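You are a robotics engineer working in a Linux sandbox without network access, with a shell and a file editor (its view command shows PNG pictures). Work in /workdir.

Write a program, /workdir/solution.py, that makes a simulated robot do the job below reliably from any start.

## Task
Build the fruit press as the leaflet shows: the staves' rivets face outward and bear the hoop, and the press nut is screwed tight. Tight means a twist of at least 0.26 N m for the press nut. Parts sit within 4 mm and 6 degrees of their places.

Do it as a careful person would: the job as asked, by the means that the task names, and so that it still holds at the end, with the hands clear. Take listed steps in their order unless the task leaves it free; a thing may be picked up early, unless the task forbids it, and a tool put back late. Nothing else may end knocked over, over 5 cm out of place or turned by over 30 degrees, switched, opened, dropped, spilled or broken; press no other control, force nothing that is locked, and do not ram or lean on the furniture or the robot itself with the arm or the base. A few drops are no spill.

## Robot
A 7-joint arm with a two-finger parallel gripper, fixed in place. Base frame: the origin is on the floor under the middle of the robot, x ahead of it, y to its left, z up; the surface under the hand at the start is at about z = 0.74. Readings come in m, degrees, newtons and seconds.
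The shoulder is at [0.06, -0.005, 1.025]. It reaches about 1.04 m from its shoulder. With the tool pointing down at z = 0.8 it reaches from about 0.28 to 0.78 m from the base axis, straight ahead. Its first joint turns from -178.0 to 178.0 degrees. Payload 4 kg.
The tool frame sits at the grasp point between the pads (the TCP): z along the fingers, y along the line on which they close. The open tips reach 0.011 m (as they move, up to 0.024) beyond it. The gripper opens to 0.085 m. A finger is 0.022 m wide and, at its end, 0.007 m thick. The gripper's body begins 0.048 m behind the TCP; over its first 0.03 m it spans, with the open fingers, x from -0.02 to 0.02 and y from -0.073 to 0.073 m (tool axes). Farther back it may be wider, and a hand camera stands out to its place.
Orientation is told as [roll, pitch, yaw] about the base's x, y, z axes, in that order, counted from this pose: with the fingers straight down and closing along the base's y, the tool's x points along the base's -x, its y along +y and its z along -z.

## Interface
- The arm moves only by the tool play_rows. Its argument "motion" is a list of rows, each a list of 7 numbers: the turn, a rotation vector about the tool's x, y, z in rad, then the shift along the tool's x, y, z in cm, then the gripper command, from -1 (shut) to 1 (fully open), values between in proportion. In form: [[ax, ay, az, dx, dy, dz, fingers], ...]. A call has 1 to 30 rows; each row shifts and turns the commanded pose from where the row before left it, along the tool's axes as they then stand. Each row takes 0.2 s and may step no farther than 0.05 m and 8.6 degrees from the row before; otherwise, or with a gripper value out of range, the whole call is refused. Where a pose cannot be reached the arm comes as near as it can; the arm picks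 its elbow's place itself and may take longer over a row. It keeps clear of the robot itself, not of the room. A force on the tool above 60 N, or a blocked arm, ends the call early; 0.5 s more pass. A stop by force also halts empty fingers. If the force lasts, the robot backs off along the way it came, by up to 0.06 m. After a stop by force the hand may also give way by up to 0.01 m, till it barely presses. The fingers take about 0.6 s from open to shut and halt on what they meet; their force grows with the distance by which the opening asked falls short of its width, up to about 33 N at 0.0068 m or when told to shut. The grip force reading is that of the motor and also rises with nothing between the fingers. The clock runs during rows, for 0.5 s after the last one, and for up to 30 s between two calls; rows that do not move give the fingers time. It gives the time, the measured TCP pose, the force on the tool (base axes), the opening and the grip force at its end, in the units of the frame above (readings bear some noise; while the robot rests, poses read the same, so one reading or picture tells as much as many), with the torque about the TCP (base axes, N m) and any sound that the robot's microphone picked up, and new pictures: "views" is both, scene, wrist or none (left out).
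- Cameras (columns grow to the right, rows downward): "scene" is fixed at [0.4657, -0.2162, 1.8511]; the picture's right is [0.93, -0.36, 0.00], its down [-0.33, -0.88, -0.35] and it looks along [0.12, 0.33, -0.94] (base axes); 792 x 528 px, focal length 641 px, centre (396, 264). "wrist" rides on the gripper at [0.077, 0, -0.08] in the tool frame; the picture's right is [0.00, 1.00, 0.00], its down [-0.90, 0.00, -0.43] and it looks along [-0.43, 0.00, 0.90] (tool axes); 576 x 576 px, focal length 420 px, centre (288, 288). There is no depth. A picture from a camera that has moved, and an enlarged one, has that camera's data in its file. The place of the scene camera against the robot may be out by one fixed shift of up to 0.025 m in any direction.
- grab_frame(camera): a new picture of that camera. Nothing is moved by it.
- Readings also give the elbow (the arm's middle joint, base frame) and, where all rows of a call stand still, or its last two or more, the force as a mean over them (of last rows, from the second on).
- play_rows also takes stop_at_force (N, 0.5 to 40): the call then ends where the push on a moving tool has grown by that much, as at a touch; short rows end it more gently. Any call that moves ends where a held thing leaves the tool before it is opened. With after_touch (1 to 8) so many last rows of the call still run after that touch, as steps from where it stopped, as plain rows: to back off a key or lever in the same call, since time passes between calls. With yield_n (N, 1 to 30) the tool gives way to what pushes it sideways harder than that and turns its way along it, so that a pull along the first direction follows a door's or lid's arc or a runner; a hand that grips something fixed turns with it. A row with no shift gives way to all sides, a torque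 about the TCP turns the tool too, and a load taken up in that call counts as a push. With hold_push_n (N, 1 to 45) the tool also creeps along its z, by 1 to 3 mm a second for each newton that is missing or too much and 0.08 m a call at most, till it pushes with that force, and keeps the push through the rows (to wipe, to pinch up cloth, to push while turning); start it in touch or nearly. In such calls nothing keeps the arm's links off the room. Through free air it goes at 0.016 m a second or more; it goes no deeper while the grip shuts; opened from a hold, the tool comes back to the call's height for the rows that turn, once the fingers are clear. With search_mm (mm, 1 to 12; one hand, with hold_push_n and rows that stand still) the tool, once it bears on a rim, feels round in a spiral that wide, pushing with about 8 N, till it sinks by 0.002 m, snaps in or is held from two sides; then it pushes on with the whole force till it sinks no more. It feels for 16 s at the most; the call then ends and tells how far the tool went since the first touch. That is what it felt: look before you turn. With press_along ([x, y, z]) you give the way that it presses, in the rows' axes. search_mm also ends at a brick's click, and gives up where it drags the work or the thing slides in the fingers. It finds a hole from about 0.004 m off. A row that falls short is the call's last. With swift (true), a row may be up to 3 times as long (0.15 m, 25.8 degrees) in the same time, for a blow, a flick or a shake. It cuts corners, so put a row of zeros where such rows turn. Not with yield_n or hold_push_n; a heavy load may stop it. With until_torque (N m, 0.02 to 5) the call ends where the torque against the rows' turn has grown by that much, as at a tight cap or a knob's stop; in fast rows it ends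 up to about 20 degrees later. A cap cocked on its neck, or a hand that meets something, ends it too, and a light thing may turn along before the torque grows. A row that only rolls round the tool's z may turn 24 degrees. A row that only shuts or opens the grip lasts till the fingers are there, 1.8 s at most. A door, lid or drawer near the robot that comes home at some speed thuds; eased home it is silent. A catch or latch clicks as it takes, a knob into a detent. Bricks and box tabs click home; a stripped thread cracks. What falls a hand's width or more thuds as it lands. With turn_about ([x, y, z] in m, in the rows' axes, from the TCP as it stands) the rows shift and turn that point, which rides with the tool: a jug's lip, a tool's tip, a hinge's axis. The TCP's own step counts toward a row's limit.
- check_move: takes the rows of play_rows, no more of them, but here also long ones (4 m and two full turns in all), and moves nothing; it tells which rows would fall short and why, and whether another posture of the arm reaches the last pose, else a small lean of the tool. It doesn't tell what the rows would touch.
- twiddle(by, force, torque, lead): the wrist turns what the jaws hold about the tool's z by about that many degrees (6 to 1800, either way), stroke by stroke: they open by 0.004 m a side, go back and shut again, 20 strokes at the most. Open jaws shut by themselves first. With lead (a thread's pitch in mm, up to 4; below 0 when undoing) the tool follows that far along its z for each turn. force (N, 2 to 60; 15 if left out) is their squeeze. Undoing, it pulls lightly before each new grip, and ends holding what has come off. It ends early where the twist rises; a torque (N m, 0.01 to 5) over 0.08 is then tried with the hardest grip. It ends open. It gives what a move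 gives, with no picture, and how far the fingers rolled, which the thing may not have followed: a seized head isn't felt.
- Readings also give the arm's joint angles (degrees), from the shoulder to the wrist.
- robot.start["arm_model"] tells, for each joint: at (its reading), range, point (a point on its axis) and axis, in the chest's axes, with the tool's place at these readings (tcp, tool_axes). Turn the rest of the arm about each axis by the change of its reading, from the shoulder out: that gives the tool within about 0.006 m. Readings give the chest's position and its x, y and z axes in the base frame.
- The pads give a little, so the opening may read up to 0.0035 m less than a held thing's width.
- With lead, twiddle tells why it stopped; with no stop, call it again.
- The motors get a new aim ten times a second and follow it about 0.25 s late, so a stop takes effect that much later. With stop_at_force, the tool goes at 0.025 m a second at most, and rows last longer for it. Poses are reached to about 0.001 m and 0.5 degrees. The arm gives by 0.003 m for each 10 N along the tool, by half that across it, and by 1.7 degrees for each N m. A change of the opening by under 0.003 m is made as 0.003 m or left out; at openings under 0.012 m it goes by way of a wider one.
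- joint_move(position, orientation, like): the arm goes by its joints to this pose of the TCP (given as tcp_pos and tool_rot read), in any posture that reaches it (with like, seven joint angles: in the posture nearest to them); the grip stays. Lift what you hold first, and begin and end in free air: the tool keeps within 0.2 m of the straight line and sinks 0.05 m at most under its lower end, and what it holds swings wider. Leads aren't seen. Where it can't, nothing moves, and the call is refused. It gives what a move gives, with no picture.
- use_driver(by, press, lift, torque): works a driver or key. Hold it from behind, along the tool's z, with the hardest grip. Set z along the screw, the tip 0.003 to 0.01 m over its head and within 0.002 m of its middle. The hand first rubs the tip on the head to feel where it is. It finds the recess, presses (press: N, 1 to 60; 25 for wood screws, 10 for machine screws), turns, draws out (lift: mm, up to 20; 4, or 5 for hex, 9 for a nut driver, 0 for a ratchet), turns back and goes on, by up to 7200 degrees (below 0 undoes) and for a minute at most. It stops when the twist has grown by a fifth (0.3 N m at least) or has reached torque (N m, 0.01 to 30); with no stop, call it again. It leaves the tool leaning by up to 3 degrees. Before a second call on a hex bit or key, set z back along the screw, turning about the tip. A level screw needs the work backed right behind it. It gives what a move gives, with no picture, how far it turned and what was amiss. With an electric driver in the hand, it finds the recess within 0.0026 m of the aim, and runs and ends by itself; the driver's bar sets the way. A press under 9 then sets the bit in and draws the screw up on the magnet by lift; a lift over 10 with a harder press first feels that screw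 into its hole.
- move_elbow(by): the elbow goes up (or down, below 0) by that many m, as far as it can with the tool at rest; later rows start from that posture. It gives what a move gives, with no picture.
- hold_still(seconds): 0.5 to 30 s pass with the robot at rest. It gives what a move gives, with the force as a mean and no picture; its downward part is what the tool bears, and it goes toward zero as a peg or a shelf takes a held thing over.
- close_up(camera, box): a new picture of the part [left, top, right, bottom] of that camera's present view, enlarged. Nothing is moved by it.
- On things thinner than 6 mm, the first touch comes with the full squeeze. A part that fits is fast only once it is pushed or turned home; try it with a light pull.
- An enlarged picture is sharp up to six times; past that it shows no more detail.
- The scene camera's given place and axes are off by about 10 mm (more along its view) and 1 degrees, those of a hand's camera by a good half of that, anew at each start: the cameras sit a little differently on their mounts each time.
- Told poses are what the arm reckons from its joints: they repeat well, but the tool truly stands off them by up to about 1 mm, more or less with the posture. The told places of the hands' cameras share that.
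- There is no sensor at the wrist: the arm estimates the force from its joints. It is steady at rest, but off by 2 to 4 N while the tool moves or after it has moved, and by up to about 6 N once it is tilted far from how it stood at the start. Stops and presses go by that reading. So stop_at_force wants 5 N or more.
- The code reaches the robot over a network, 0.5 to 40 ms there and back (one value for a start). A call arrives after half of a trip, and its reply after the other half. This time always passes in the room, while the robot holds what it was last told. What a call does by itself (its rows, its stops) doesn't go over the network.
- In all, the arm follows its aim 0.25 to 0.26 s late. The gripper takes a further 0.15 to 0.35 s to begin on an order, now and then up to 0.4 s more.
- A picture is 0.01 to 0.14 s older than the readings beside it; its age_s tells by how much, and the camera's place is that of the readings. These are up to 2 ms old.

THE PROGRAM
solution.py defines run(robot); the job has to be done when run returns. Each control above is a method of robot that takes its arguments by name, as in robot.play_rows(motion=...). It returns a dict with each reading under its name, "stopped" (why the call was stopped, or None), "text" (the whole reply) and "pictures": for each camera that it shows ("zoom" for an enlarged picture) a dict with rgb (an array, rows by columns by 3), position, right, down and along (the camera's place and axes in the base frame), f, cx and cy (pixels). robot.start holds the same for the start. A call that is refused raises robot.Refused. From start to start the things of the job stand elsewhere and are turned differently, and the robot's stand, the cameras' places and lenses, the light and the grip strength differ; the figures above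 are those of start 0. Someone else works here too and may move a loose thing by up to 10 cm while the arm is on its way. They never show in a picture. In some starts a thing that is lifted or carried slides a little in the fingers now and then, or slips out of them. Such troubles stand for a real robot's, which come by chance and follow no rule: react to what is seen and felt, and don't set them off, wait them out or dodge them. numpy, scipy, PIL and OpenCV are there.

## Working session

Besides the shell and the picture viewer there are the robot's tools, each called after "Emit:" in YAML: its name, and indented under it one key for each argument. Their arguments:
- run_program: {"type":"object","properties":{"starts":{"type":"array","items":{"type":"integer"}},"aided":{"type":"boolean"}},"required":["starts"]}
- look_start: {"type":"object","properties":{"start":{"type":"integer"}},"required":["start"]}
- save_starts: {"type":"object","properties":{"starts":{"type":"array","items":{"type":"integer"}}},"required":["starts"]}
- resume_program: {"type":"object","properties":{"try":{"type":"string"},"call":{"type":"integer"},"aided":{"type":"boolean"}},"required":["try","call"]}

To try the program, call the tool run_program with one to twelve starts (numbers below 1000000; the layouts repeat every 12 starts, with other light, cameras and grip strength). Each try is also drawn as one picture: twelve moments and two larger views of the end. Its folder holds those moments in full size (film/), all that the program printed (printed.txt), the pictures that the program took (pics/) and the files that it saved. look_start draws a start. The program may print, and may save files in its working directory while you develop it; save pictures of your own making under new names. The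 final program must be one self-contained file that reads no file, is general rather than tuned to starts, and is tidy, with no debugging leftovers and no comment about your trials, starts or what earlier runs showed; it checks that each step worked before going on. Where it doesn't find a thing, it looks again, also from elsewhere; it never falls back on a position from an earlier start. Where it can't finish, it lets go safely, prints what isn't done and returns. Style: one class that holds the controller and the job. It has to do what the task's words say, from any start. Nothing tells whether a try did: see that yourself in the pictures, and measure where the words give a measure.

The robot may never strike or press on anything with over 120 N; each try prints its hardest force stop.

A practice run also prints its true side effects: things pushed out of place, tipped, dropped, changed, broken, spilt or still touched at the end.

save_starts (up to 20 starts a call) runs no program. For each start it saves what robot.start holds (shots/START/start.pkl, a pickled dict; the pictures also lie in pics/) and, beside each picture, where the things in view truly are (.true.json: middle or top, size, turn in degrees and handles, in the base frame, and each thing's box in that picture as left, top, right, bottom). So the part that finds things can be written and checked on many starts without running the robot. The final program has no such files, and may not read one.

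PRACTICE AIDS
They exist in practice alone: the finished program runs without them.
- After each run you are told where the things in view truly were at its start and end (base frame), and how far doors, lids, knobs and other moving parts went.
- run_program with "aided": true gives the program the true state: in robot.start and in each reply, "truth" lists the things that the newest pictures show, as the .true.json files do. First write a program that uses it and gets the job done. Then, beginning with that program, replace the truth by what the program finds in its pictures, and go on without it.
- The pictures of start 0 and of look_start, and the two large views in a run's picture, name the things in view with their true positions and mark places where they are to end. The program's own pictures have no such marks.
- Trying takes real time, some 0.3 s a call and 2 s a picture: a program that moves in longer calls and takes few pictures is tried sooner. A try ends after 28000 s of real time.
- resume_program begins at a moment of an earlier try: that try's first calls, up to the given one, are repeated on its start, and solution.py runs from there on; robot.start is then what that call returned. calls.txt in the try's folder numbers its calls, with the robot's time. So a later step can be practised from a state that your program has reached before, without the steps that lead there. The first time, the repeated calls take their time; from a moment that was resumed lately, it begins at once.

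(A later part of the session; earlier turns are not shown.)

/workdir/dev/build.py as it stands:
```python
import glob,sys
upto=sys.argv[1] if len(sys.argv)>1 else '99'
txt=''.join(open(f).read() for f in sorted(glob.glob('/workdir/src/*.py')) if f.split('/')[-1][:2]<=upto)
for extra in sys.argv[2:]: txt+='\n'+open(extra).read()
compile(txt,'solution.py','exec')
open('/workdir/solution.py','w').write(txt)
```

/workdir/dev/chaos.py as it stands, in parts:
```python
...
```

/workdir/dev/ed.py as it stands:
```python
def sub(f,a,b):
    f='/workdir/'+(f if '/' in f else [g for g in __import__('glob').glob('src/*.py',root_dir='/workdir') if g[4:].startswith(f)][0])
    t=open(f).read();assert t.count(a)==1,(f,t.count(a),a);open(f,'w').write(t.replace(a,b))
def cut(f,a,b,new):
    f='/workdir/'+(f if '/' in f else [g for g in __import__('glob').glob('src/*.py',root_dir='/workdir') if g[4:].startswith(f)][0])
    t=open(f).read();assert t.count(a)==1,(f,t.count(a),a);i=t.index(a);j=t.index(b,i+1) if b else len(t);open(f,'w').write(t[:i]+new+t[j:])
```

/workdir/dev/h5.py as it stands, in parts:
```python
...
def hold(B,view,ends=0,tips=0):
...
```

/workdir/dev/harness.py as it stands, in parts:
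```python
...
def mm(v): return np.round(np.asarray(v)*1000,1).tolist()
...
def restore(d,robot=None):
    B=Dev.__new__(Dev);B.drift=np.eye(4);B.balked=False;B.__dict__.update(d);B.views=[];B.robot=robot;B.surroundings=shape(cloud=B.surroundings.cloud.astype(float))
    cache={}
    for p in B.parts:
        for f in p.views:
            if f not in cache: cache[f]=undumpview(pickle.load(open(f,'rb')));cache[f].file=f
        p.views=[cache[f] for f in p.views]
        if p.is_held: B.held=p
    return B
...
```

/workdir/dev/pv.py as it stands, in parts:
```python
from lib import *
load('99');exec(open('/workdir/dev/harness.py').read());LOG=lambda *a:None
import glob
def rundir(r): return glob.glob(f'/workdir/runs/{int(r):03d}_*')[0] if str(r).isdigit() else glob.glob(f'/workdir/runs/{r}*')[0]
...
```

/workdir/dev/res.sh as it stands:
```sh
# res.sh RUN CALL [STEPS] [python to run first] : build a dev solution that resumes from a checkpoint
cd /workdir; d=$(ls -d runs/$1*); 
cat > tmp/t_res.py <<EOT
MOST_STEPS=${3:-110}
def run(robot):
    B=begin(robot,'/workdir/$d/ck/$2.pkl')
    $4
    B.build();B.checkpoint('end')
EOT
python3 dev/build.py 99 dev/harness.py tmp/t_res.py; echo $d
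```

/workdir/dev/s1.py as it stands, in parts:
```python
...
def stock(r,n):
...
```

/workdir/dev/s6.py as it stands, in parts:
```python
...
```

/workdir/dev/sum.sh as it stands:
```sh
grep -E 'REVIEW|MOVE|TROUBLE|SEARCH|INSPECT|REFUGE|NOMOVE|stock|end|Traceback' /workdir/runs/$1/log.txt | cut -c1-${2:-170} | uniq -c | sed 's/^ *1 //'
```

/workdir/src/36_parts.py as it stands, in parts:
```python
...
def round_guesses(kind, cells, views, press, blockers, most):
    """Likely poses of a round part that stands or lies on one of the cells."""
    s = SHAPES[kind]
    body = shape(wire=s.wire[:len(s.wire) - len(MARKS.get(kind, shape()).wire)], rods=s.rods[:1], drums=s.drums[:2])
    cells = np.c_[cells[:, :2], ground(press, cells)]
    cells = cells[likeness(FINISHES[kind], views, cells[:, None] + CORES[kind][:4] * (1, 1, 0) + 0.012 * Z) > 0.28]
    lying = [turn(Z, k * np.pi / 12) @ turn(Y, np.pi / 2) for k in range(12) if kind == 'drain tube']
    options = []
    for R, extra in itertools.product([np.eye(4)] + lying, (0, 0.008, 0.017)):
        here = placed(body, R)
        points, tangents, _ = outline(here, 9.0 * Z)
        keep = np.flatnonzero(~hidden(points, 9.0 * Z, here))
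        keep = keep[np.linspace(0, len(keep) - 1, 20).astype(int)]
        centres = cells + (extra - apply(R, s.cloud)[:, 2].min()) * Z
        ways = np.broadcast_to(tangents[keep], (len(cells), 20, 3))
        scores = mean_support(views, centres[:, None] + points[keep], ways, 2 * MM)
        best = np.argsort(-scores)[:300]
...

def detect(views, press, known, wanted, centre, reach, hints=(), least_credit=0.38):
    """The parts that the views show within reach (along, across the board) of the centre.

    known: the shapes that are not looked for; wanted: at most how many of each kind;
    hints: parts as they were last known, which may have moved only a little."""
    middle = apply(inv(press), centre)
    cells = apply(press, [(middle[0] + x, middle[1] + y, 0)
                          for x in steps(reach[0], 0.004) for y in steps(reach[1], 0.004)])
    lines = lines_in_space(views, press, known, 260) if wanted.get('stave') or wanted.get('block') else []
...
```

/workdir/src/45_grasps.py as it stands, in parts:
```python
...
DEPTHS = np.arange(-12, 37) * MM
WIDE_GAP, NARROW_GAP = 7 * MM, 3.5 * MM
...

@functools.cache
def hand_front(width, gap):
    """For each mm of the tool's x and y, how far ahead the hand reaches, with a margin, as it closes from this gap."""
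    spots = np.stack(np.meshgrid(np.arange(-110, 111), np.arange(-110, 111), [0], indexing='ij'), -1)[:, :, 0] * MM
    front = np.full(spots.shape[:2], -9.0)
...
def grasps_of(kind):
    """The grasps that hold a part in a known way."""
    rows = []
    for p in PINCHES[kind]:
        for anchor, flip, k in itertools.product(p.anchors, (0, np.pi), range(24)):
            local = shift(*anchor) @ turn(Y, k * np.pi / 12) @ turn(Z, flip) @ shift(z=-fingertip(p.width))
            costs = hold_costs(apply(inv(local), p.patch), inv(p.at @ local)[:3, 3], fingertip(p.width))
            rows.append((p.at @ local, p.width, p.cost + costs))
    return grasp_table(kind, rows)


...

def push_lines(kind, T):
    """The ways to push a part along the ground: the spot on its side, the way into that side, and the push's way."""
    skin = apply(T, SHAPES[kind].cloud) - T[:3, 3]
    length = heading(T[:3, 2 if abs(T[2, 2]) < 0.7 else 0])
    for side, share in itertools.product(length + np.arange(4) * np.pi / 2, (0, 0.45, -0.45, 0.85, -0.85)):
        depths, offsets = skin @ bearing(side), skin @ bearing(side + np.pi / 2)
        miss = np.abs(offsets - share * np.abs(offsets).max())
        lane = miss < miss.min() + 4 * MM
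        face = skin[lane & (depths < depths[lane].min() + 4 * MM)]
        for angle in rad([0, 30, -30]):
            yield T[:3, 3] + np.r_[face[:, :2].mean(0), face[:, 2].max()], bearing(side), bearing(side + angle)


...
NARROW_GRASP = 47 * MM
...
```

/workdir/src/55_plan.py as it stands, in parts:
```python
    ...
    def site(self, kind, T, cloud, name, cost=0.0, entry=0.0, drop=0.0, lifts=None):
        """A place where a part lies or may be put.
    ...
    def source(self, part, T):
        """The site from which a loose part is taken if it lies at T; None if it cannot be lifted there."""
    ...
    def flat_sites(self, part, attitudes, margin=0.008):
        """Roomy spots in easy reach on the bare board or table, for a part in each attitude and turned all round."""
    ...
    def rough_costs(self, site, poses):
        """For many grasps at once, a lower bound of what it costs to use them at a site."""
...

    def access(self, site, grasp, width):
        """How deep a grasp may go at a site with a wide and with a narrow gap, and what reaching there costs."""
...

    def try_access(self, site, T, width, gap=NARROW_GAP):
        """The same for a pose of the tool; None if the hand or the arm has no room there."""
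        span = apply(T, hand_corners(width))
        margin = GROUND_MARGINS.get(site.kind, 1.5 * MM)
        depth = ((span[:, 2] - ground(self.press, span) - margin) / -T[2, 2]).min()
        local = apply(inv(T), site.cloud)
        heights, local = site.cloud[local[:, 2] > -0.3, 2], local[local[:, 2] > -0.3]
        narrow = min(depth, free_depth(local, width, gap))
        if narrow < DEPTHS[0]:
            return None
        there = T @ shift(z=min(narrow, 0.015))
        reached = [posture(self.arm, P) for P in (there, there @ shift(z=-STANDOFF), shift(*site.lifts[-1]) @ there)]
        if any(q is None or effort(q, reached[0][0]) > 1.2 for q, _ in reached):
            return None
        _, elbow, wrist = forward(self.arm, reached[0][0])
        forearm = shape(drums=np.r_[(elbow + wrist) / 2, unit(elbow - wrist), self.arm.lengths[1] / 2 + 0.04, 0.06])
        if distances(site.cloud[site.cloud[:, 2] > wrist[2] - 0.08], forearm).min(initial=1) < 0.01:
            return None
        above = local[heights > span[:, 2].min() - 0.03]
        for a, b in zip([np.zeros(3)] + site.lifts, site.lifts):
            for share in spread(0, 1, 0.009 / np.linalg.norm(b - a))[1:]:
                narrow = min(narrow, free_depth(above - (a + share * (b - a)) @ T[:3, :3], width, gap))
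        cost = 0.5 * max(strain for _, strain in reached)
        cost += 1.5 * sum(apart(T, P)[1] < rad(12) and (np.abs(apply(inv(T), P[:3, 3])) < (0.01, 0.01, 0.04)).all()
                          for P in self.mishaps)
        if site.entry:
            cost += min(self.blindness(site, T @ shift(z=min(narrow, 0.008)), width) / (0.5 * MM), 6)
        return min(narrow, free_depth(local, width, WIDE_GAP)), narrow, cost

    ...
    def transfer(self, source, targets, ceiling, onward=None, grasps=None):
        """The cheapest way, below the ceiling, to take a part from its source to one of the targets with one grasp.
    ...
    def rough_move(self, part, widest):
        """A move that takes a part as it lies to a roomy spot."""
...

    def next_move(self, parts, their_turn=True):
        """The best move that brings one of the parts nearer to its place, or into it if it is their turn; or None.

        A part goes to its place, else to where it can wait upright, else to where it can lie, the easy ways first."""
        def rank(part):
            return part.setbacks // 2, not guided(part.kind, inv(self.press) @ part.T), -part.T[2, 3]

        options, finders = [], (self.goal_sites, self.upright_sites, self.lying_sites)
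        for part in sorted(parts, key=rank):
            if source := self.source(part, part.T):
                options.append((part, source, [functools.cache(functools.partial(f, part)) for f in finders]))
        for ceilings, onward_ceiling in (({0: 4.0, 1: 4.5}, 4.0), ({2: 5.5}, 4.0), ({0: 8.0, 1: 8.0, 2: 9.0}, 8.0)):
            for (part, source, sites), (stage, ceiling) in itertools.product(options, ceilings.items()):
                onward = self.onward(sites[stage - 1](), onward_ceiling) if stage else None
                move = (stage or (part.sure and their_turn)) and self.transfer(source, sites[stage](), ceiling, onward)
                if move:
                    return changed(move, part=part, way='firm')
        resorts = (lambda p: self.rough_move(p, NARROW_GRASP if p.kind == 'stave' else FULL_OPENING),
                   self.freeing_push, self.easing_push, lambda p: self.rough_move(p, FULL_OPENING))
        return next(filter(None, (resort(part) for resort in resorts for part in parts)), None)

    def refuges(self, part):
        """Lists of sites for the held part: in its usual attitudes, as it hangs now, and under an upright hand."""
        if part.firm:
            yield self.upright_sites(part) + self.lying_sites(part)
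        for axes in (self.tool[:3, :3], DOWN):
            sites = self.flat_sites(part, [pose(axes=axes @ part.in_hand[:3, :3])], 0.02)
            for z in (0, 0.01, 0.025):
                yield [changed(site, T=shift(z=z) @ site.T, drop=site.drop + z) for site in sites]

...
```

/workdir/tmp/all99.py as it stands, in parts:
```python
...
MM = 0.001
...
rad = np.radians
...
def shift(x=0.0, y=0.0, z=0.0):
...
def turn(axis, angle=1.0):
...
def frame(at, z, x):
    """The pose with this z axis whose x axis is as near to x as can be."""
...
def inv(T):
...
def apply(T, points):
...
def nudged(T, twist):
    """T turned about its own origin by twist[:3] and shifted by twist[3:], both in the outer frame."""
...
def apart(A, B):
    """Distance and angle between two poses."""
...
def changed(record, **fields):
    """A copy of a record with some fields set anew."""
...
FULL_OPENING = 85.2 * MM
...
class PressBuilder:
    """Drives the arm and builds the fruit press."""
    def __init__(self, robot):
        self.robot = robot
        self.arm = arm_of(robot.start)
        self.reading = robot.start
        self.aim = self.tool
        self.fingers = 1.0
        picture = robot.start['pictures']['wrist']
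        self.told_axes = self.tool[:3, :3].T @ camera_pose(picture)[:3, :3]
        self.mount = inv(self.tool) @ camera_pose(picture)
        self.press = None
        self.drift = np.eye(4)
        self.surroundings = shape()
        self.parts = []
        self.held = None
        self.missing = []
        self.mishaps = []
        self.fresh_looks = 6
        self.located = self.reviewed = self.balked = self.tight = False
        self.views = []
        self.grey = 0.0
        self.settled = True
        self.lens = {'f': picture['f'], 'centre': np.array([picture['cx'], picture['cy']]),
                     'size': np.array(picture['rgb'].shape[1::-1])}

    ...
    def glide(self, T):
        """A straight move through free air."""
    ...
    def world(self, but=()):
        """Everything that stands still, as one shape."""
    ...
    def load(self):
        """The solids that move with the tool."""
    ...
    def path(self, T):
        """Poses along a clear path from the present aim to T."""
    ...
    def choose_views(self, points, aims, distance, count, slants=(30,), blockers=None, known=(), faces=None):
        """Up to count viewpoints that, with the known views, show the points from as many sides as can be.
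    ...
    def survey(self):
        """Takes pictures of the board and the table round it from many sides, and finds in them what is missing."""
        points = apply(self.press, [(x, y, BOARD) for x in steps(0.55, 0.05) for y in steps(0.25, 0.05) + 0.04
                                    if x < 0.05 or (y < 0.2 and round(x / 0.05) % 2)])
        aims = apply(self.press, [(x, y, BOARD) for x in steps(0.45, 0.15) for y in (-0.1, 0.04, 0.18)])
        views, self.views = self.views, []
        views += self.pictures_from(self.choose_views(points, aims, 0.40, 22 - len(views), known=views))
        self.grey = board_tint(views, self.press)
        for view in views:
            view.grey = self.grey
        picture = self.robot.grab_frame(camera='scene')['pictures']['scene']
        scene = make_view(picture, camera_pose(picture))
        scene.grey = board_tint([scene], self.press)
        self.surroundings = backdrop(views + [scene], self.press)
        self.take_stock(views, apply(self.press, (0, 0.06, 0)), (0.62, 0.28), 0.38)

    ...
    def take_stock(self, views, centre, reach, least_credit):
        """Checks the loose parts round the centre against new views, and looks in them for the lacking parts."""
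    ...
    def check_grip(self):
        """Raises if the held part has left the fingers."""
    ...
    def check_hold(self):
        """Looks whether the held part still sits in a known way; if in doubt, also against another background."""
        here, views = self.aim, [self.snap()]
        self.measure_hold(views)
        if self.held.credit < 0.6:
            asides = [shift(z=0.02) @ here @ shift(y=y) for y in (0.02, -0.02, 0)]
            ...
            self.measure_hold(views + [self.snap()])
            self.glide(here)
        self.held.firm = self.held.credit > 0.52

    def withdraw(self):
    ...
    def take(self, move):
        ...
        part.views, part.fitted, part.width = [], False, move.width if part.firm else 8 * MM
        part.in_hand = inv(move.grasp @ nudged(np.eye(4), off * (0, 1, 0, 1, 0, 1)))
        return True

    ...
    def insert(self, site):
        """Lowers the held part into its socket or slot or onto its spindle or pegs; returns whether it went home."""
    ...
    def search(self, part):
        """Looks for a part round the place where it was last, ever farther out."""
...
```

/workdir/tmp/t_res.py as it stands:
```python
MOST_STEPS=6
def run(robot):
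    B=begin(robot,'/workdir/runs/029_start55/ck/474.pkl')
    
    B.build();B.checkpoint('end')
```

```bash
cd /workdir && for d in runs/025* runs/026* runs/029* runs/031* runs/032*; do grep -h -B30 "has slipped\|slid too far" $d/log.txt | grep -E "MOVE|slipped|slid too" | cut -c1-90 | awk -v d=${d#runs/} '/MOVE/{m=$0} /TROUBLE/{print d, m, "|", $0}' | cut -c1-190; done; echo; cat runs/025*/log.txt runs/026*/log.txt runs/029*/log.txt runs/031*/log.txt runs/032*/log.txt | grep '^MOVE' | sed 's/ c[0-9].*//; s/push.*/push/' | sort | uniq -c
```

```text
025_start39 MOVE stave>press firm c1.7 w9 g7 l15/15 sure True to [58.5, -19.0, 33.0] from [-160.0, 4.8 | TROUBLE 678 RuntimeError('the stave has slipped out of the fingers')
025_start39 MOVE press nut>flat firm c2.9 w10 g7 l17/21 sure True to [220.0, -80.0, -39.0] from [471.5 | TROUBLE 1256 RuntimeError('the press nut has slipped out of the fingers')
025_start39 MOVE press nut>flat firm c2.8 w10 g7 l16/15 sure True to [220.0, -80.0, -39.0] from [474.0 | TROUBLE 1282 RuntimeError('the press nut has slipped out of the fingers')
025_start41 MOVE stave>flat firm c1.6 w30 g7 l11/11 sure False to [240.0, -20.0, -46.1] from [-159.8,  | TROUBLE 455 RuntimeError('the stave has slipped out of the fingers')
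025_start41 MOVE stave>flat firm c1.7 w30 g7 l10/11 sure False to [240.0, -20.0, -46.1] from [-151.4,  | TROUBLE 483 RuntimeError('the stave has slipped out of the fingers')
025_start41 MOVE stave>flat firm c4.2 w30 g7 l10/11 sure False to [240.0, -20.0, -46.1] from [-56.2, 1 | TROUBLE 825 RuntimeError('the stave has slipped out of the fingers')
025_start41 MOVE hoop>press firm c1.2 w12 g7 l15/15 sure True to [-0.0, 0.0, 70.5] from [254.5, 117.7, | TROUBLE 954 RuntimeError('the hoop has slipped out of the fingers')
026_start46  | TROUBLE 709 RuntimeError('the stave has slid too far in the fingers')
026_start59 MOVE stave>flat firm c1.7 w30 g7 l11/19 sure False to [-260.0, -80.0, -46.1] from [-60.0,  | TROUBLE 621 RuntimeError('the stave has slipped out of the fingers')
026_start59 MOVE block>press firm c0.8 w54 g7 l14/15 sure True to [1.7, -31.9, 93.0] from [-426.3, -12 | TROUBLE 926 RuntimeError('the block has slipped out of the fingers')
026_start59 MOVE press nut>press firm c0.8 w32 g7 l14/15 sure True to [0.0, 0.0, 152.7] from [404.7, 2 | TROUBLE 1116 RuntimeError('the press nut has slipped out of the fingers')
029_start51 MOVE stave>flat firm c2.2 w30 g7 l9/11 sure False to [-240.0, -80.0, -46.1] from [-397.3,  | TROUBLE 746 RuntimeError('the stave has slipped out of the fingers')
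029_start55 MOVE stave>flat firm c2.4 w30 g7 l30/64 sure True to [-220.0, -80.0, -46.1] from [-328.7,  | TROUBLE 474 RuntimeError('the stave has slid too far in the fingers')
029_start57 MOVE stave>rack firm c2.7 w30 g7 l29/60 sure False to [-385.0, 95.0, -3.0] from [-273.0, - | TROUBLE 281 RuntimeError('the stave has slipped out of the fingers')
029_start57 MOVE thrust disc>press firm c1.1 w58 g7 l2/15 sure True to [-0.0, 0.0, 117.0] from [307.7, | TROUBLE 1375 RuntimeError('the thrust disc has slipped out of the fingers')
029_start71  | TROUBLE 636 RuntimeError('the stave has slipped out of the fingers')
029_start71 MOVE stave>press firm c1.8 w9 g7 l15/15 sure True to [-36.1, 49.8, 33.0] from [-217.3, 94. | TROUBLE 963 RuntimeError('the stave has slid too far in the fingers')
031_start49 MOVE stave>flat firm c3.3 w30 g4 l11/11 sure False to [-200.0, -80.0, -46.1] from [-190.0, | TROUBLE 598 RuntimeError('the stave has slipped out of the fingers')
031_start50 MOVE stave>rack firm c1.4 w30 g7 l0/0 sure False to [-329.0, 5.0, -3.0] from [-216.9, 93.9 | TROUBLE 397 RuntimeError('the stave has slid too far in the fingers')
031_start50 MOVE stave>flat firm c2.8 w30 g7 l15/19 sure False to [160.0, -60.0, -46.1] from [-357.1,  | TROUBLE 756 RuntimeError('the stave has slipped out of the fingers')
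031_start50 MOVE stave>flat rough c4.5 w44 g7 l35/35 sure False to [160.0, -20.0, -39.7] from [-414.0, | TROUBLE 1027 RuntimeError('the stave has slipped out of the fingers')
031_start52 MOVE stave>rack firm c2.3 w30 g7 l25/60 sure False to [-329.0, 95.0, -3.0] from [-298.2, - | TROUBLE 283 RuntimeError('the stave has slipped out of the fingers')
031_start52 MOVE stave>rack firm c2.5 w30 g7 l26/60 sure False to [-329.0, 95.0, -3.0] from [300.6, -6 | TROUBLE 610 RuntimeError('the stave has slipped out of the fingers')
031_start52 MOVE stave>rack firm c2.6 w30 g7 l25/60 sure False to [-329.0, 95.0, -3.0] from [-240.6, - | TROUBLE 788 RuntimeError('the stave has slipped out of the fingers')
031_start52 MOVE plate>press firm c1.3 w32 g7 l30/30 sure True to [-0.0, 0.0, 79.0] from [190.0, -79.7 | TROUBLE 1093 RuntimeError('the plate has slipped out of the fingers')
031_start53 MOVE stave>rack firm c2.7 w30 g7 l25/60 sure False to [-161.0, 95.0, -3.0] from [-188.4, - | TROUBLE 173 RuntimeError('the stave has slipped out of the fingers')
031_start53 MOVE stave>flat firm c2.4 w30 g7 l32/49 sure False to [240.0, -20.0, -46.1] from [-253.8,  | TROUBLE 613 RuntimeError('the stave has slipped out of the fingers')
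032_start62 MOVE stave>press firm c1.7 w9 g7 l15/15 sure True to [-36.1, 49.8, 33.0] from [-328.2, 6.3 | TROUBLE 901 RuntimeError('the stave has slipped out of the fingers')
032_start62 MOVE plate>press firm c1.2 w32 g7 l30/30 sure True to [0.0, 0.0, 79.0] from [244.9, -125.0 | TROUBLE 1408 RuntimeError('the plate has slipped out of the fingers')
032_start64 MOVE stave>rack firm c3.4 w30 g7 l30/60 sure True to [-329.0, 95.0, -3.0] from [300.2, -59 | TROUBLE 609 RuntimeError('the stave has slipped out of the fingers')
032_start64 MOVE thrust disc>press firm c1.5 w58 g7 l14/15 sure True to [0.0, 0.0, 117.0] from [511.0, | TROUBLE 1259 RuntimeError('the thrust disc has slipped out of the fingers')
032_start68 MOVE thrust disc>press firm c2.0 w58 g7 l15/15 sure True to [0.0, 0.0, 117.0] from [509.6, | TROUBLE 990 RuntimeError('the thrust disc has slipped out of the fingers')

      8 MOVE block>flat firm
      1 MOVE block>flat rough
     61 MOVE block>press firm
     39 MOVE drain tube>press firm
      3 MOVE hoop>flat firm
     29 MOVE hoop>press firm
     30 MOVE plate>press firm
      4 MOVE press nut>flat firm
     30 MOVE press nut>press firm
     35 MOVE push
    141 MOVE stave>flat firm
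     19 MOVE stave>flat rough
    299 MOVE stave>press firm
    392 MOVE stave>rack firm
      1 MOVE thrust disc>flat firm
     32 MOVE thrust disc>press firm
     28 MOVE washer>press firm
```

```bash
cd /workdir && python3 - <<'E'
import glob,re
for f in sorted(glob.glob('runs/02[0-9]*/log.txt')+glob.glob('runs/03[0-2]*/log.txt')):
    L=open(f).read().split('\n');mv=None
    for i,l in enumerate(L):
        if l.startswith('MOVE'): mv=l;mi=i
        if 'has slipped' in l and mv and ('>press' in mv):
            calls=[x for x in L[mi:i] if re.match(r'\s+#',x)]
            k=[j for j,x in enumerate(calls) if 'stop_a=20' in x]
            after=calls[k[-1]:] if k else []
            ts=[float(re.search(r' t([\d.]+)',x).group(1)) for x in after]
            s=[x for x in L[i:i+40] if x.startswith('SEARCH')][:1];st=[x for x in L[i:i+60] if 'stock' in x][:1]
            print(f[5:16],mv[5:17],'from',mv.split('from')[1],'calls',len(after),'dt %.1f'%(ts[-1]-ts[0]) if ts else '',s[0].split('[')[1] if s else '',st[0].split('new')[1][:48] if st else '')
E
```

```text
021_start2/ plate>press  from  [244.7, -125.3, -41.1] calls 3 dt 1.7 241.1, -118.6, 12.9]  [('plate', 0.82, [244, -125, -41], 1, 0)] lacki
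023_start30 plate>press  from  [472.2, -100.3, -46.1] calls 1 dt 0.0 474.6, -100.2, -27.5]  [('plate', 0.8, [479, -94, -47], 1, 0)] lacking
024_start29 plate>press  from  [195.9, -130.0, -41.8] calls 3 dt 2.7 105.1, -74.5, 127.6]  [('plate', 0.83, [142, -90, -42], 1, 0)] lackin
024_start33 block>press  from  [-161.9, 175.9, -42.8] calls 3 dt 2.9 -156.0, 176.5, 104.4]  [('block', 0.8, [-208, 144, -47], 1, 0)] lackin
025_start39 stave>press  from  [-160.0, 4.8, -3.0] calls 3 dt 1.7 -160.7, 7.1, 49.2]  [] lacking {'stave': 1}
025_start41 hoop>press f from  [254.5, 117.7, -47.5] calls 2 dt 1.0 254.6, 117.7, -2.2]  [('hoop', 0.64, [254, 119, -49], 1, 0)] lacking
026_start59 block>press  from  [-426.3, -125.3, -40.0] calls 3 dt 3.3 -250.4, -11.7, 166.3]  [('block', 0.79, [-344, -46, -47], 1, 0)] lacki
026_start59 press nut>pr from  [404.7, 25.3, -43.3] calls 3 dt 3.2 211.2, 71.4, 156.0]  [('press', 0.74, [214, 75, -42], 1, 0)] lacking
029_start57 thrust disc> from  [307.7, -180.4, -55.7] calls 3 dt 3.0 249.6, -95.1, 106.0]  [('thrus', 0.85, [255, -111, -52], 1, 0)] lacki
031_start52 plate>press  from  [190.0, -79.7, -41.0] calls 2 dt 1.2 189.0, -79.2, 4.7]  [('plate', 0.79, [189, -80, -41], 1, 0)] lackin
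032_start62 stave>press  from  [-328.2, 6.3, -3.1] calls 3 dt 4.2 -138.9, 48.8, 137.3]  [('stave', 0.61, [-79, 49, -44], 0, 0)] lacking
032_start62 plate>press  from  [244.9, -125.0, -41.6] calls 3 dt 2.8 96.3, -40.6, 187.0]  [] lacking {'plate': 1}
032_start64 thrust disc> from  [511.0, -73.0, -63.3] calls 3 dt 3.0 331.7, 18.6, 84.5]  [('thrus', 0.82, [392, -6, -37], 1, 0)] lacking
032_start68 thrust disc> from  [509.6, -82.0, -64.1] calls 2 dt 1.4 508.9, -80.8, -18.9]  [('thrus', 0.81, [508, -82, -64], 1, 0)] lackin
```

View /workdir/runs/033_start66/film.png

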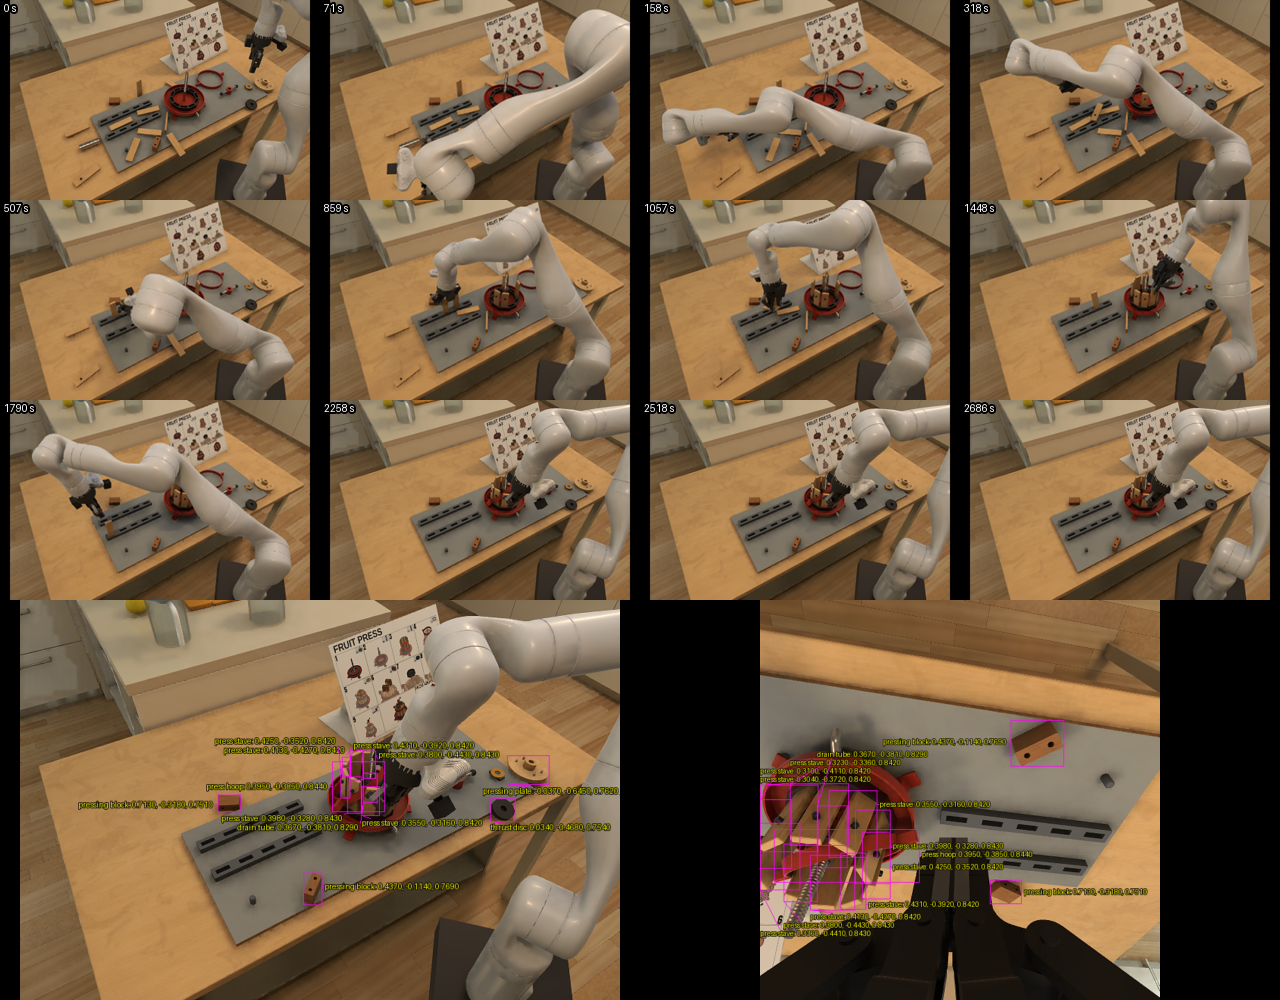

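```bash
cd /workdir && python3 - <<'E'
import sys;sys.path.insert(0,'/workdir/dev')
from ed import *
# hoop weight, progressive mishaps, check_grip
sub('45',"rows.append((p.at @ local, p.width, p.cost + costs))","rows.append((p.at @ local, p.width, p.cost + costs * HEFT.get(kind, 1)))")
sub('45',"""

@functools.cache
def hand_front(""","""# A heavy part sags in a poor hold.
HEFT = {'hoop': 2.5}


@functools.cache
def hand_front(""")
sub('55',"""        cost += 1.5 * sum(apart(T, P)[1] < rad(12) and (np.abs(apply(inv(T), P[:3, 3])) < (0.01, 0.01, 0.04)).all()
                          for P in self.mishaps)""","""        cost += 0.5 * sum(apart(T, P)[1] < rad(12) and (np.abs(apply(inv(T), P[:3, 3])) < (0.01, 0.01, 0.04)).all()
                          for P in self.mishaps) ** 2""")
sub('60',"""            self.glide(here)
        self.held.firm""","""            self.glide(here)
            self.check_grip()
        self.held.firm""")
# upturned plate
sub('36',"""    lying = [turn(Z, k * np.pi / 12) @ turn(Y, np.pi / 2) for k in range(12) if kind == 'drain tube']
    options = []
    for R, extra in itertools.product([np.eye(4)] + lying, (0, 0.008, 0.017)):""","""    fallen = {'drain tube': [turn(Z, k * np.pi / 12) @ turn(Y, np.pi / 2) for k in range(12)], 'plate': [turn(X, np.pi)]}
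    options = []
    for R, extra in itertools.product([np.eye(4)] + fallen.get(kind, []), (0, 0.008, 0.017)):""")
E
cd dev; python3 s6.py 033_start72:1171 'plate' 0.664,-0.011,0.767; ls ../runs/033_start72/ck | grep -E '^s?[0-9]+.pkl' | sed 's/.pkl//' | sort -t s -k2 -n | tr '\n' ' '; sh sum.sh 033_start72 150 | tail -22
```

```text
2.3939590454101562
[-0.1, -1.8, 1.3] [-0.2, -1.8, 2.0] [ 0.01 -0.01 -1.  ] 0.73 0.73 2.2
[-0.3, -2.0, 21.9] [-0.3, -1.6, 22.0] [-0.01  0.01  1.  ] 0.35 0.35 19.3
[-57.7, 166.3, -0.4] [-57.7, 166.3, -0.4] [ 0. -0. -1.] 0.0 0.0 -4.0
[-366.9, 151.7, -4.8] [-365.1, 151.1, -3.0] [-0.08 -0.03  1.  ] 0.22 0.22 1.2
[-66.2, 169.1, 26.4] [-66.4, 168.9, 27.4] [-0.39 -0.19  0.9 ] 0.06 0.33 -11.2
cell likeness [0.9428302]
1003 1009 1037 1052 1066 1084 109 1112 1126 1144 1171 1238 1305 140 168 1707 196 202 230 240 258 285 291 318 327 356 376 395 423 429 457 477 505 511 520 538 541 569 589 607 634 640 668 689 717 745 765 77 778 796 824 830 858 874 892 91 920 948 958 976 s77 s109 s258 s395 s538 s607 s796 s892 s976 s1084 s1144 s1171 s1238 s1305 s1372 s1439 s1506 s1573 s1640 s1707 SEARCH hoop 0 [199.3, 79.1, 187.0]
  stock s1084 6 views; new [('hoop', 0.56, [222, 95, -49], 1, 0)] lacking {}
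MOVE hoop>press firm c1.7 w12 g7 l16/15 sure True to [0.0, 0.0, 70.5] from [222.3, 94.6, -48.7]
MOVE plate>press firm c1.2 w32 g7 l30/30 sure True to [0.0, 0.0, 79.0] from [197.2, -105.2, -40.0]
TROUBLE chaos drop plate [92.3, -12.7, 208.7]
TROUBLE 1126 RuntimeError('the plate has slipped out of the fingers')
SEARCH plate 0 [-0.5, 1.4, 228.4]
  stock s1144 6 views; new [] lacking {'plate': 1}
SEARCH plate 1 [-0.5, 1.4, 228.4]
  stock s1171 9 views; new [] lacking {'plate': 1}
SEARCH plate 2 [-0.5, 1.4, 228.4]
  stock s1238 22 views; new [] lacking {'plate': 1}
SEARCH plate 3 [-0.5, 1.4, 228.4]
  stock s1305 22 views; new [] lacking {'plate': 1}
SEARCH plate 4 [-0.5, 1.4, 228.4]
  stock s1372 22 views; new [] lacking {'plate': 1}
  stock s1439 22 views; new [] lacking {'plate': 1}
  stock s1506 22 views; new [] lacking {'plate': 1}
  stock s1573 22 views; new [] lacking {'plate': 1}
  stock s1640 22 views; new [] lacking {'plate': 1}
  stock s1707 22 views; new [] lacking {'plate': 1}
CHECKPOINT 1707 end clock 2422.0 real 2639 cpu 320 rss 630 {'play': 1589, 'hold': 292, 'grab': 225, 'clos': 3}
```

```bash
cd /workdir && python3 - <<'E'
import sys;sys.path.insert(0,'/workdir/dev')
from ed import *
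sub('45',"""def push_lines(kind, T):""","""# An upturned plate stands on its hub. Wide jaws round its rim tip it up as they close, till its far side is down.
TIPPING = rad(27)
TIPPED = shift(-16 * MM, 0, 16 * MM) @ turn(Y, TIPPING) @ shift(16 * MM, 0, -16 * MM)
RIM_GRASPS = Record(poses=np.array([frame((54 * MM, 0, -10 * MM), -X, side * Y) for side in (-1, 1)]),
                    widths=[FULL_OPENING - 2 * WIDE_GAP] * 2, costs=np.tile(np.where(DEPTHS, np.inf, 0), (2, 1)))


def push_lines(kind, T):""")
sub('55',"""    def next_move(self, parts""","""    def turnover(self, part):
        \"\"\"A move that takes an upturned plate by its rim and lays it down the right way up.\"\"\"
        if part.kind != 'plate' or part.T[2, 2] > -0.9:
            return None
        spots, cloud = self.flat_sites(part, [turn(Y, -TIPPING)], 0.02), self.world([part]).cloud
        sources = [self.site('plate', part.T @ turn(Z, k * np.pi / 12) @ TIPPED, cloud, 'source') for k in range(24)]
        moves = (self.transfer(source, spots, 12.0, grasps=RIM_GRASPS) for source in sources)
        move = min(filter(None, moves), key=lambda move: move.cost, default=None)
        return move and changed(move, part=part, grasp=inv(part.T) @ move.source.T @ move.grasp, way='rough')

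    def next_move(self, parts""")
sub('55',"""        resorts = (lambda p: self.rough_move(p, NARROW_GRASP if p.kind == 'stave' else FULL_OPENING),
""","""        resorts = (self.turnover, lambda p: self.rough_move(p, NARROW_GRASP if p.kind == 'stave' else FULL_OPENING),
""")
sub('60',"""        part.in_hand = inv(move.grasp @ nudged(np.eye(4), off * (0, 1, 0, 1, 0, 1)))
""","""        if part.firm:
            part.in_hand = inv(move.grasp @ nudged(np.eye(4), off * (0, 1, 0, 1, 0, 1)))
        else:
            part.in_hand = inv(planned) @ move.source.T
""")
E
cat > dev/s7.py <<'E'
from s1 import *
B,views,centre,reach=stock('033_start72',1171)
B.surroundings=restore(pickle.load(open(rundir('033_start72')+'/ck/1171.pkl','rb'))).surroundings
PressBuilder.take_stock(B,views,centre,reach,0.48)
p=[p for p in B.parts if p.kind=='plate'][0];print(mm(apply(inv(B.press),p.T[:3,3])),p.T[:3,2],p.credit)
cloud=B.world([p]).cloud
for k in range(0,24,2):
    s=B.site('plate',p.T@turn(Z,k*np.pi/12)@TIPPED,cloud,'source')
    print(k,[np.round(B.access(s,g,RIM_GRASPS.widths[0]),4).tolist() for g in RIM_GRASPS.poses],B.rough_costs(s,RIM_GRASPS.poses).round(2))
t=time.time();m=B.turnover(p);print(time.time()-t,m and (m.cost,m.gap,mm(apply(inv(B.press),m.target.T[:3,3]))))
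t=time.time();m=PressBuilder.next_move(B,[p]);print(time.time()-t,m and m.way)
E
cd dev; python3 s7.py
```

```text
[167.2, -68.6, -39.6] [ 0.00601419 -0.00930567 -0.99993862] 0.7260296043315949
0 [[0.0078, 0.0078, 0.3551], [0.0078, 0.0078, 0.3551]] [0.94 0.94]
2 [[-1.0, -1.0, inf], [-1.0, -1.0, inf]] [0.95 0.95]
4 [[-1.0, -1.0, inf], [-1.0, -1.0, inf]] [0.96 0.96]
6 [[-1.0, -1.0, inf], [-1.0, -1.0, inf]] [0.96 0.96]
8 [[-1.0, -1.0, inf], [-1.0, -1.0, inf]] [0.95 0.95]
10 [[-1.0, -1.0, inf], [-1.0, -1.0, inf]] [inf inf]
12 [[-1.0, -1.0, inf], [-1.0, -1.0, inf]] [inf inf]
14 [[-1.0, -1.0, inf], [-1.0, -1.0, inf]] [inf inf]
16 [[-1.0, -1.0, inf], [-1.0, -1.0, inf]] [inf inf]
18 [[-1.0, -1.0, inf], [-1.0, -1.0, inf]] [inf inf]
20 [[0.0089, 0.0089, 0.1165], [0.0089, 0.0089, 0.1165]] [0.93 0.93]
22 [[0.0084, 0.0084, 0.2147], [0.0084, 0.0084, 0.2147]] [0.93 0.93]
0.5369055271148682 (np.float64(2.4130633322051382), 0.007, [-520.0, -20.0, -27.2])
1.6038711071014404 rough
```

```bash
cd /workdir && sh dev/res.sh 033_start72 1171 4 "B.missing[0].searches=0;B.missing[0].T[:3,3]=(0.64,0.0,0.767)"
```

```text
runs/033_start72
```

Emit:
resume_program:
  try: "033_start72"
  call: 1171

```text
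start 72: the program ran to its end; ended at 1833 s after 81 calls; force stops 0; side effects: none; picture: runs/035_start72/film.png
truly, at the start (base frame, m): press stave middle [0.38, 0.145, 0.755], turned 70.0 degrees; press stave middle [0.533, 0.336, 0.769], turned 134.0 degrees; press stave middle [0.453, 0.525, 0.752], turned 63.0 degrees; press stave middle [0.257, 0.338, 0.763], turned 43.0 degrees; press stave middle [0.636, 0.329, 0.757], turned -140.0 degrees; press stave middle [0.472, 0.445, 0.772], turned 147.0 degrees; press stave middle [0.307, 0.501, 0.795], turned -160.0 degrees; press stave middle [0.26, 0.408, 0.756], turned 89.0 degrees; press stave middle [0.287, 0.238, 0.752], turned -101.0 degrees; press stave middle [0.465, 0.468, 0.757], turned 51.0 degrees; pressing block middle [0.352, 0.363, 0.769], turned -37.0 degrees; pressing block middle [0.4, 0.216, 0.769], turned -45.0 degrees; drain tube middle [0.612, 0.409, 0.782], turned 68.0 degrees; press hoop middle [0.815, 0.044, 0.76], turned -45.0 degrees; pressing plate middle [0.659, -0.058, 0.767], turned -59.0 degrees; thrust disc middle [0.868, -0.286, 0.746], turned -64.0 degrees
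truly, at the end (base frame, m): press stave middle [0.536, 0.185, 0.842], turned -117.0 degrees; press stave middle [0.623, 0.098, 0.842], turned 27.0 degrees; press stave middle [0.604, 0.219, 0.842], turned 171.0 degrees; press stave middle [0.652, 0.126, 0.842], turned 63.0 degrees; press stave middle [0.584, 0.092, 0.842], turned -9.0 degrees; press stave middle [0.531, 0.145, 0.842], turned -81.0 degrees; press stave middle [0.565, 0.213, 0.842], turned -153.0 degrees; press stave middle [0.658, 0.166, 0.842], turned 99.0 degrees; press stave middle [0.548, 0.11, 0.842], turned -45.0 degrees; press stave middle [0.64, 0.201, 0.842], turned 135.0 degrees; pressing block middle [0.352, 0.363, 0.769], turned -37.0 degrees; pressing block middle [0.4, 0.216, 0.769], turned -45.0 degrees; press hoop middle [0.594, 0.154, 0.88], turned 135.0 degrees; pressing plate middle [0.594, 0.155, 0.888], turned -39.0 degrees; thrust disc middle [0.868, -0.286, 0.746], turned -64.0 degrees; brass washer middle [0.808, -0.165, 0.76], turned -45.0 degrees
Not done: plate not in place, block not in place, thrust disc not in place, washer not in place, press nut not in place, press nut not tight
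```

```bash
cd /workdir; grep -vE 'CHECKP' runs/035_start72/log.txt | cut -c1-170 | sed -n '7,110p'
```

```text
   hold Mz -0.63
   #1187 r13  t1728.1 F[-5.6, -2.6, 2.5] Mz-0.85 w0.0 z0.8653  
   hold Mz -0.88
  stock s1189 6 views; new [('plate', 0.68, [167, -69, -41], 1, 0)] lacking {}
MOVE plate>flat rough c2.4 w71 g7 l63/121 sure True to [-520.0, -20.0, -27.2] from [166.7, -68.7, -40.6]
   #1190 r12  t1737.7 F[-6.6, -3.7, 2.1] Mz-1.0 w84.7 z0.8384  
   hold Mz -0.6
  p1192 confirm plate credit 0.58 [0.2, 0.2, -0.0] [-0.1, -0.0, -0.4] 
   #1193 r2  t1739.8 F[-6.3, -1.5, 0.8] Mz-0.99 w84.7 z0.8202  
   #1194 r5 stop_a=8 t1741.3 F[-5.4, -4.1, 3.4] Mz-0.85 w84.7 z0.8103  
   #1195 r4 stop_a=6 t1742.6 F[-5.2, -4.4, 2.7] Mz-0.83 w84.7 z0.8062  
   #1196 r1  t1744.1 F[-5.4, -2.5, 2.5] Mz-0.92 w12.2 z0.8065  
   #1197 r30 stop_a=20 t1750.7 F[-6.0, -2.5, -0.7] Mz-0.98 w12.2 z0.9268  
   #1198 r10 stop_a=20 t1753.2 F[-5.7, -3.0, -1.8] Mz-0.93 w12.2 z0.9679  
   #1199 r30  t1760.0 F[-3.5, 0.6, -1.8] Mz-0.48 w12.2 z0.8598  
   #1200 r1  t1760.8 F[-2.2, 2.7, -1.1] Mz-0.74 w12.2 z0.8446  
   #1201 r2 stop_a=8 t1762.0 F[-2.3, 1.8, -2.4] Mz-0.63 w12.2 z0.8265  
  bring 30.0 -> [0.0, -0.3, 0.4] [-0.5, 0.9, 29.8]
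   #1202 r5 stop_a=8 t1763.6 F[-3.8, 0.9, -0.4] Mz-0.52 w12.2 z0.8032  
  bring 6.0 -> [-0.0, -0.1, -0.1] [0.3, 0.3, 6.4]
   #1203 r9 stop_a=5 t1766.0 F[-2.5, 0.8, -0.5] Mz-0.39 w12.2 z0.7952 stopped in row 9: the force on the tool changed by as much as was aske 
  bring -7.0 -> [-0.0, -0.3, 0.0] [-0.7, -0.1, -1.5]
   #1204 r1  t1767.0 F[-3.2, 0.8, -2.6] Mz-0.53 w21.7 z0.794  
   #1205 r3  t1768.1 F[-1.5, -1.1, -3.3] Mz-0.31 w21.7 z0.8046  
   #1206 r2  t1769.0 F[-2.0, 0.2, -3.1] Mz-0.44 w21.7 z0.8273  
SEARCH plate 0 [-520.0, -20.0, -30.2]
   #1207 r6  t1771.0 F[-1.6, 2.6, -1.3] Mz-0.46 w21.7 z0.9573  
   hold Mz -0.44
   #1210 r4  t1774.2 F[-2.1, 0.7, -2.7] Mz-0.32 w21.7 z0.9186  
   #1213 r5  t1777.6 F[-3.5, 0.0, -1.5] Mz-0.42 w21.7 z0.9184  
   hold Mz -0.42
   #1216 r16  t1782.7 F[-1.5, 2.9, -1.6] Mz0.12 w21.7 z0.9876  
   #1219 r6  t1785.5 F[-4.5, 1.6, 1.7] Mz-0.06 w21.7 z0.959  
   #1222 r5  t1788.2 F[-4.8, -0.9, 1.6] Mz-0.38 w21.7 z0.9589  
  stock s1224 6 views; new [('plate', 0.6, [-519, -25, -52], 1, 0)] lacking {}
MOVE plate>press firm c1.2 w32 g7 l30/30 sure True to [0.0, 0.0, 79.0] from [-518.8, -24.6, -52.5]
   #1225 r12  t1797.7 F[-0.6, 3.3, -0.6] Mz-0.35 w45.6 z0.8404  
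  p1227 confirm plate credit 0.77 [0.0, -0.1, -0.0] [-0.1, 0.1, 0.1] 
   #1228 r2  t1799.9 F[0.2, 2.6, -2.0] Mz-0.36 w45.6 z0.8053  
   #1229 r5 stop_a=8 t1802.1 F[-2.5, 3.8, -0.9] Mz-0.14 w45.6 z0.7869  
   #1230 r5 stop_a=6 t1803.7 F[0.8, 3.7, -1.0] Mz-0.28 w45.6 z0.7793  
   #1231 r1  t1804.8 F[-0.8, 3.9, -2.1] Mz-0.17 w31.5 z0.7802  
   #1232 r4 stop_a=20 t1806.1 F[0.1, 3.0, -6.2] Mz-0.25 w31.5 z0.7916  
   #1233 r3  t1807.3 F[0.6, 2.1, -3.8] Mz-0.25 w31.5 z0.8263  
   #1234 r19  t1811.7 F[-3.0, -1.1, -0.4] Mz-0.26 w31.2 z1.0259  
  p1236 hold credit 0.69 [-0.0, -0.3, -0.0] [-1.8, 0.1, 1.0]
   #1237 r1  t1814.2 F[-2.9, 0.3, -0.8] Mz-0.27 w31.2 z1.0249  
  bring 113.0 -> [0.0, -0.0, 0.3] [0.4, -0.1, 112.5]
   #1240 r3 stop_a=8 t1816.3 F[-1.7, -0.9, 0.2] Mz-0.16 w31.2 z1.0111  
  bring 98.0 -> [-0.1, 0.0, -0.1] [-0.7, 0.3, 98.6]
  p1242 hold credit 0.75 [-0.0, 0.8, -0.0] [-0.6, 0.1, 1.4]
  p1242 sight [0.0, 0.0, 0.0]
   #1243 r2 stop_a=6 t1819.4 F[-1.1, -0.6, 0.3] Mz-0.16 w31.2 z1.0092  
  bring 95.5 -> [0.2, -0.1, -0.1] [-0.2, -0.1, 95.2]
   #1244 r2 stop_a=6 t1820.3 F[-2.8, -0.2, -0.2] Mz-0.28 w31.2 z1.0068  
  bring 93.0 -> [-0.2, 0.2, 0.3] [-0.2, -0.5, 92.7]
   #1245 r11 stop_a=6 t1823.0 F[-2.7, -1.9, 0.6] Mz-0.34 w31.2 z0.9958  
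  bring 82.0 -> [-0.1, 0.2, -0.1] [0.4, -0.1, 81.7]
   #1246 r16 stop_a=10 t1826.8 F[-2.5, 0.1, 1.4] Mz-0.32 w31.2 z0.9177  
  bring 4.0 -> [0.3, -0.1, -0.1] [-0.0, -0.1, 3.7]
   #1247 r11 stop_a=7 t1828.7 F[-2.1, -1.5, 3.1] Mz-0.07 w31.2 z0.9151 stopped in row 7: the force on the tool changed by as much as was aske 
  bring -7.0 -> [0.2, -0.0, -0.1] [0.0, -0.2, 1.1]
   #1248 r1  t1829.8 F[-1.8, -1.3, 3.0] Mz-0.07 w40.7 z0.9151  
   #1249 r3  t1831.0 F[-3.2, -0.6, -0.2] Mz-0.38 w40.7 z0.9327  
   #1250 r2  t1832.0 F[-2.1, -0.7, -1.1] Mz-0.22 w40.7 z0.9764  
  p1252 confirm plate credit 0.81 [-0.1, -0.1, 3.1] [0.1, -0.2, 1.0] 
```

View /workdir/runs/035_start72/film.png

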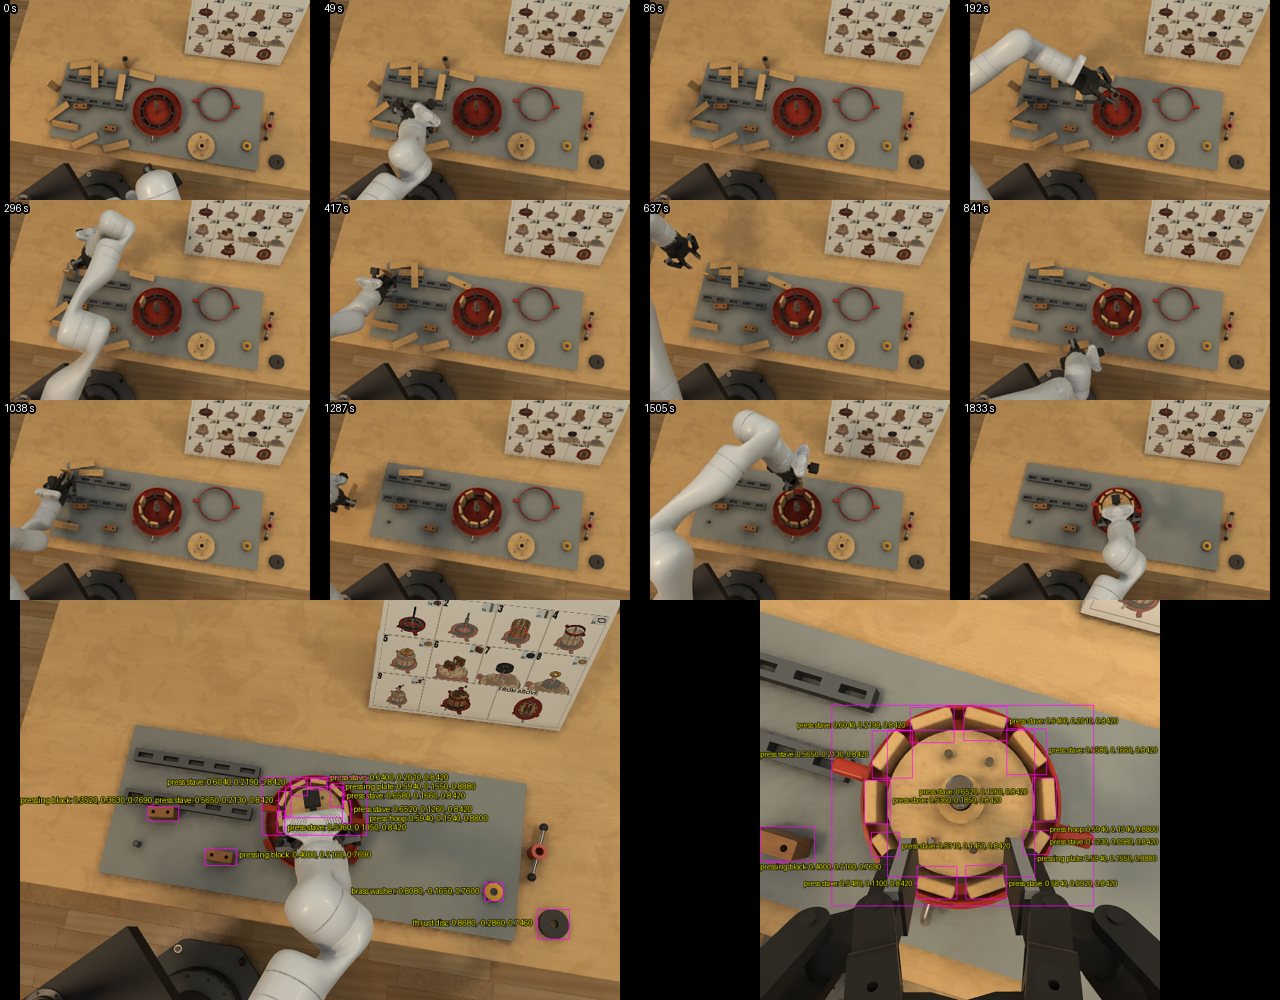

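```bash
cd /workdir && python3 - <<'E'
import sys;sys.path.insert(0,'/workdir/dev')
from ed import *
sub('50',"""        self.fresh_looks = 6
""","""        self.fresh_looks = 6
        self.surveys = 0
""")
sub('50','''        """Takes pictures of the board and the table round it from many sides, and finds in them what is missing."""
''','''        """Takes pictures of the board and the table round it from many sides, and finds in them what is missing.

        Each new survey looks from another slant, and makes do with fainter signs of a part."""
        slant, least_credit = (30, 42, 20)[self.surveys % 3], max(0.38 - 0.01 * self.surveys, 0.3)
        self.surveys += 1
''')
sub('50',"self.choose_views(points, aims, 0.40, 22 - len(views), known=views))","self.choose_views(points, aims, 0.40, 22 - len(views), [slant], known=views))")
sub('50',"(0.62, 0.28), 0.38)","(0.62, 0.28), least_credit)")
sub('36',"hints=(), least_credit=0.38):","hints, least_credit):")
sub('dev/harness.py',"B.balked=False;","B.balked=False;B.surveys=1;")
E
python3 dev/build.py 99 dev/harness.py dev/chaos.py && rm -rf tmp/src_bak13pre && cp -r src tmp/src_bak13; df -h /workdir | tail -1; du -sh runs
```

```text
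/dev/vda        252G   20G   62G  24% /
18G	runs
```

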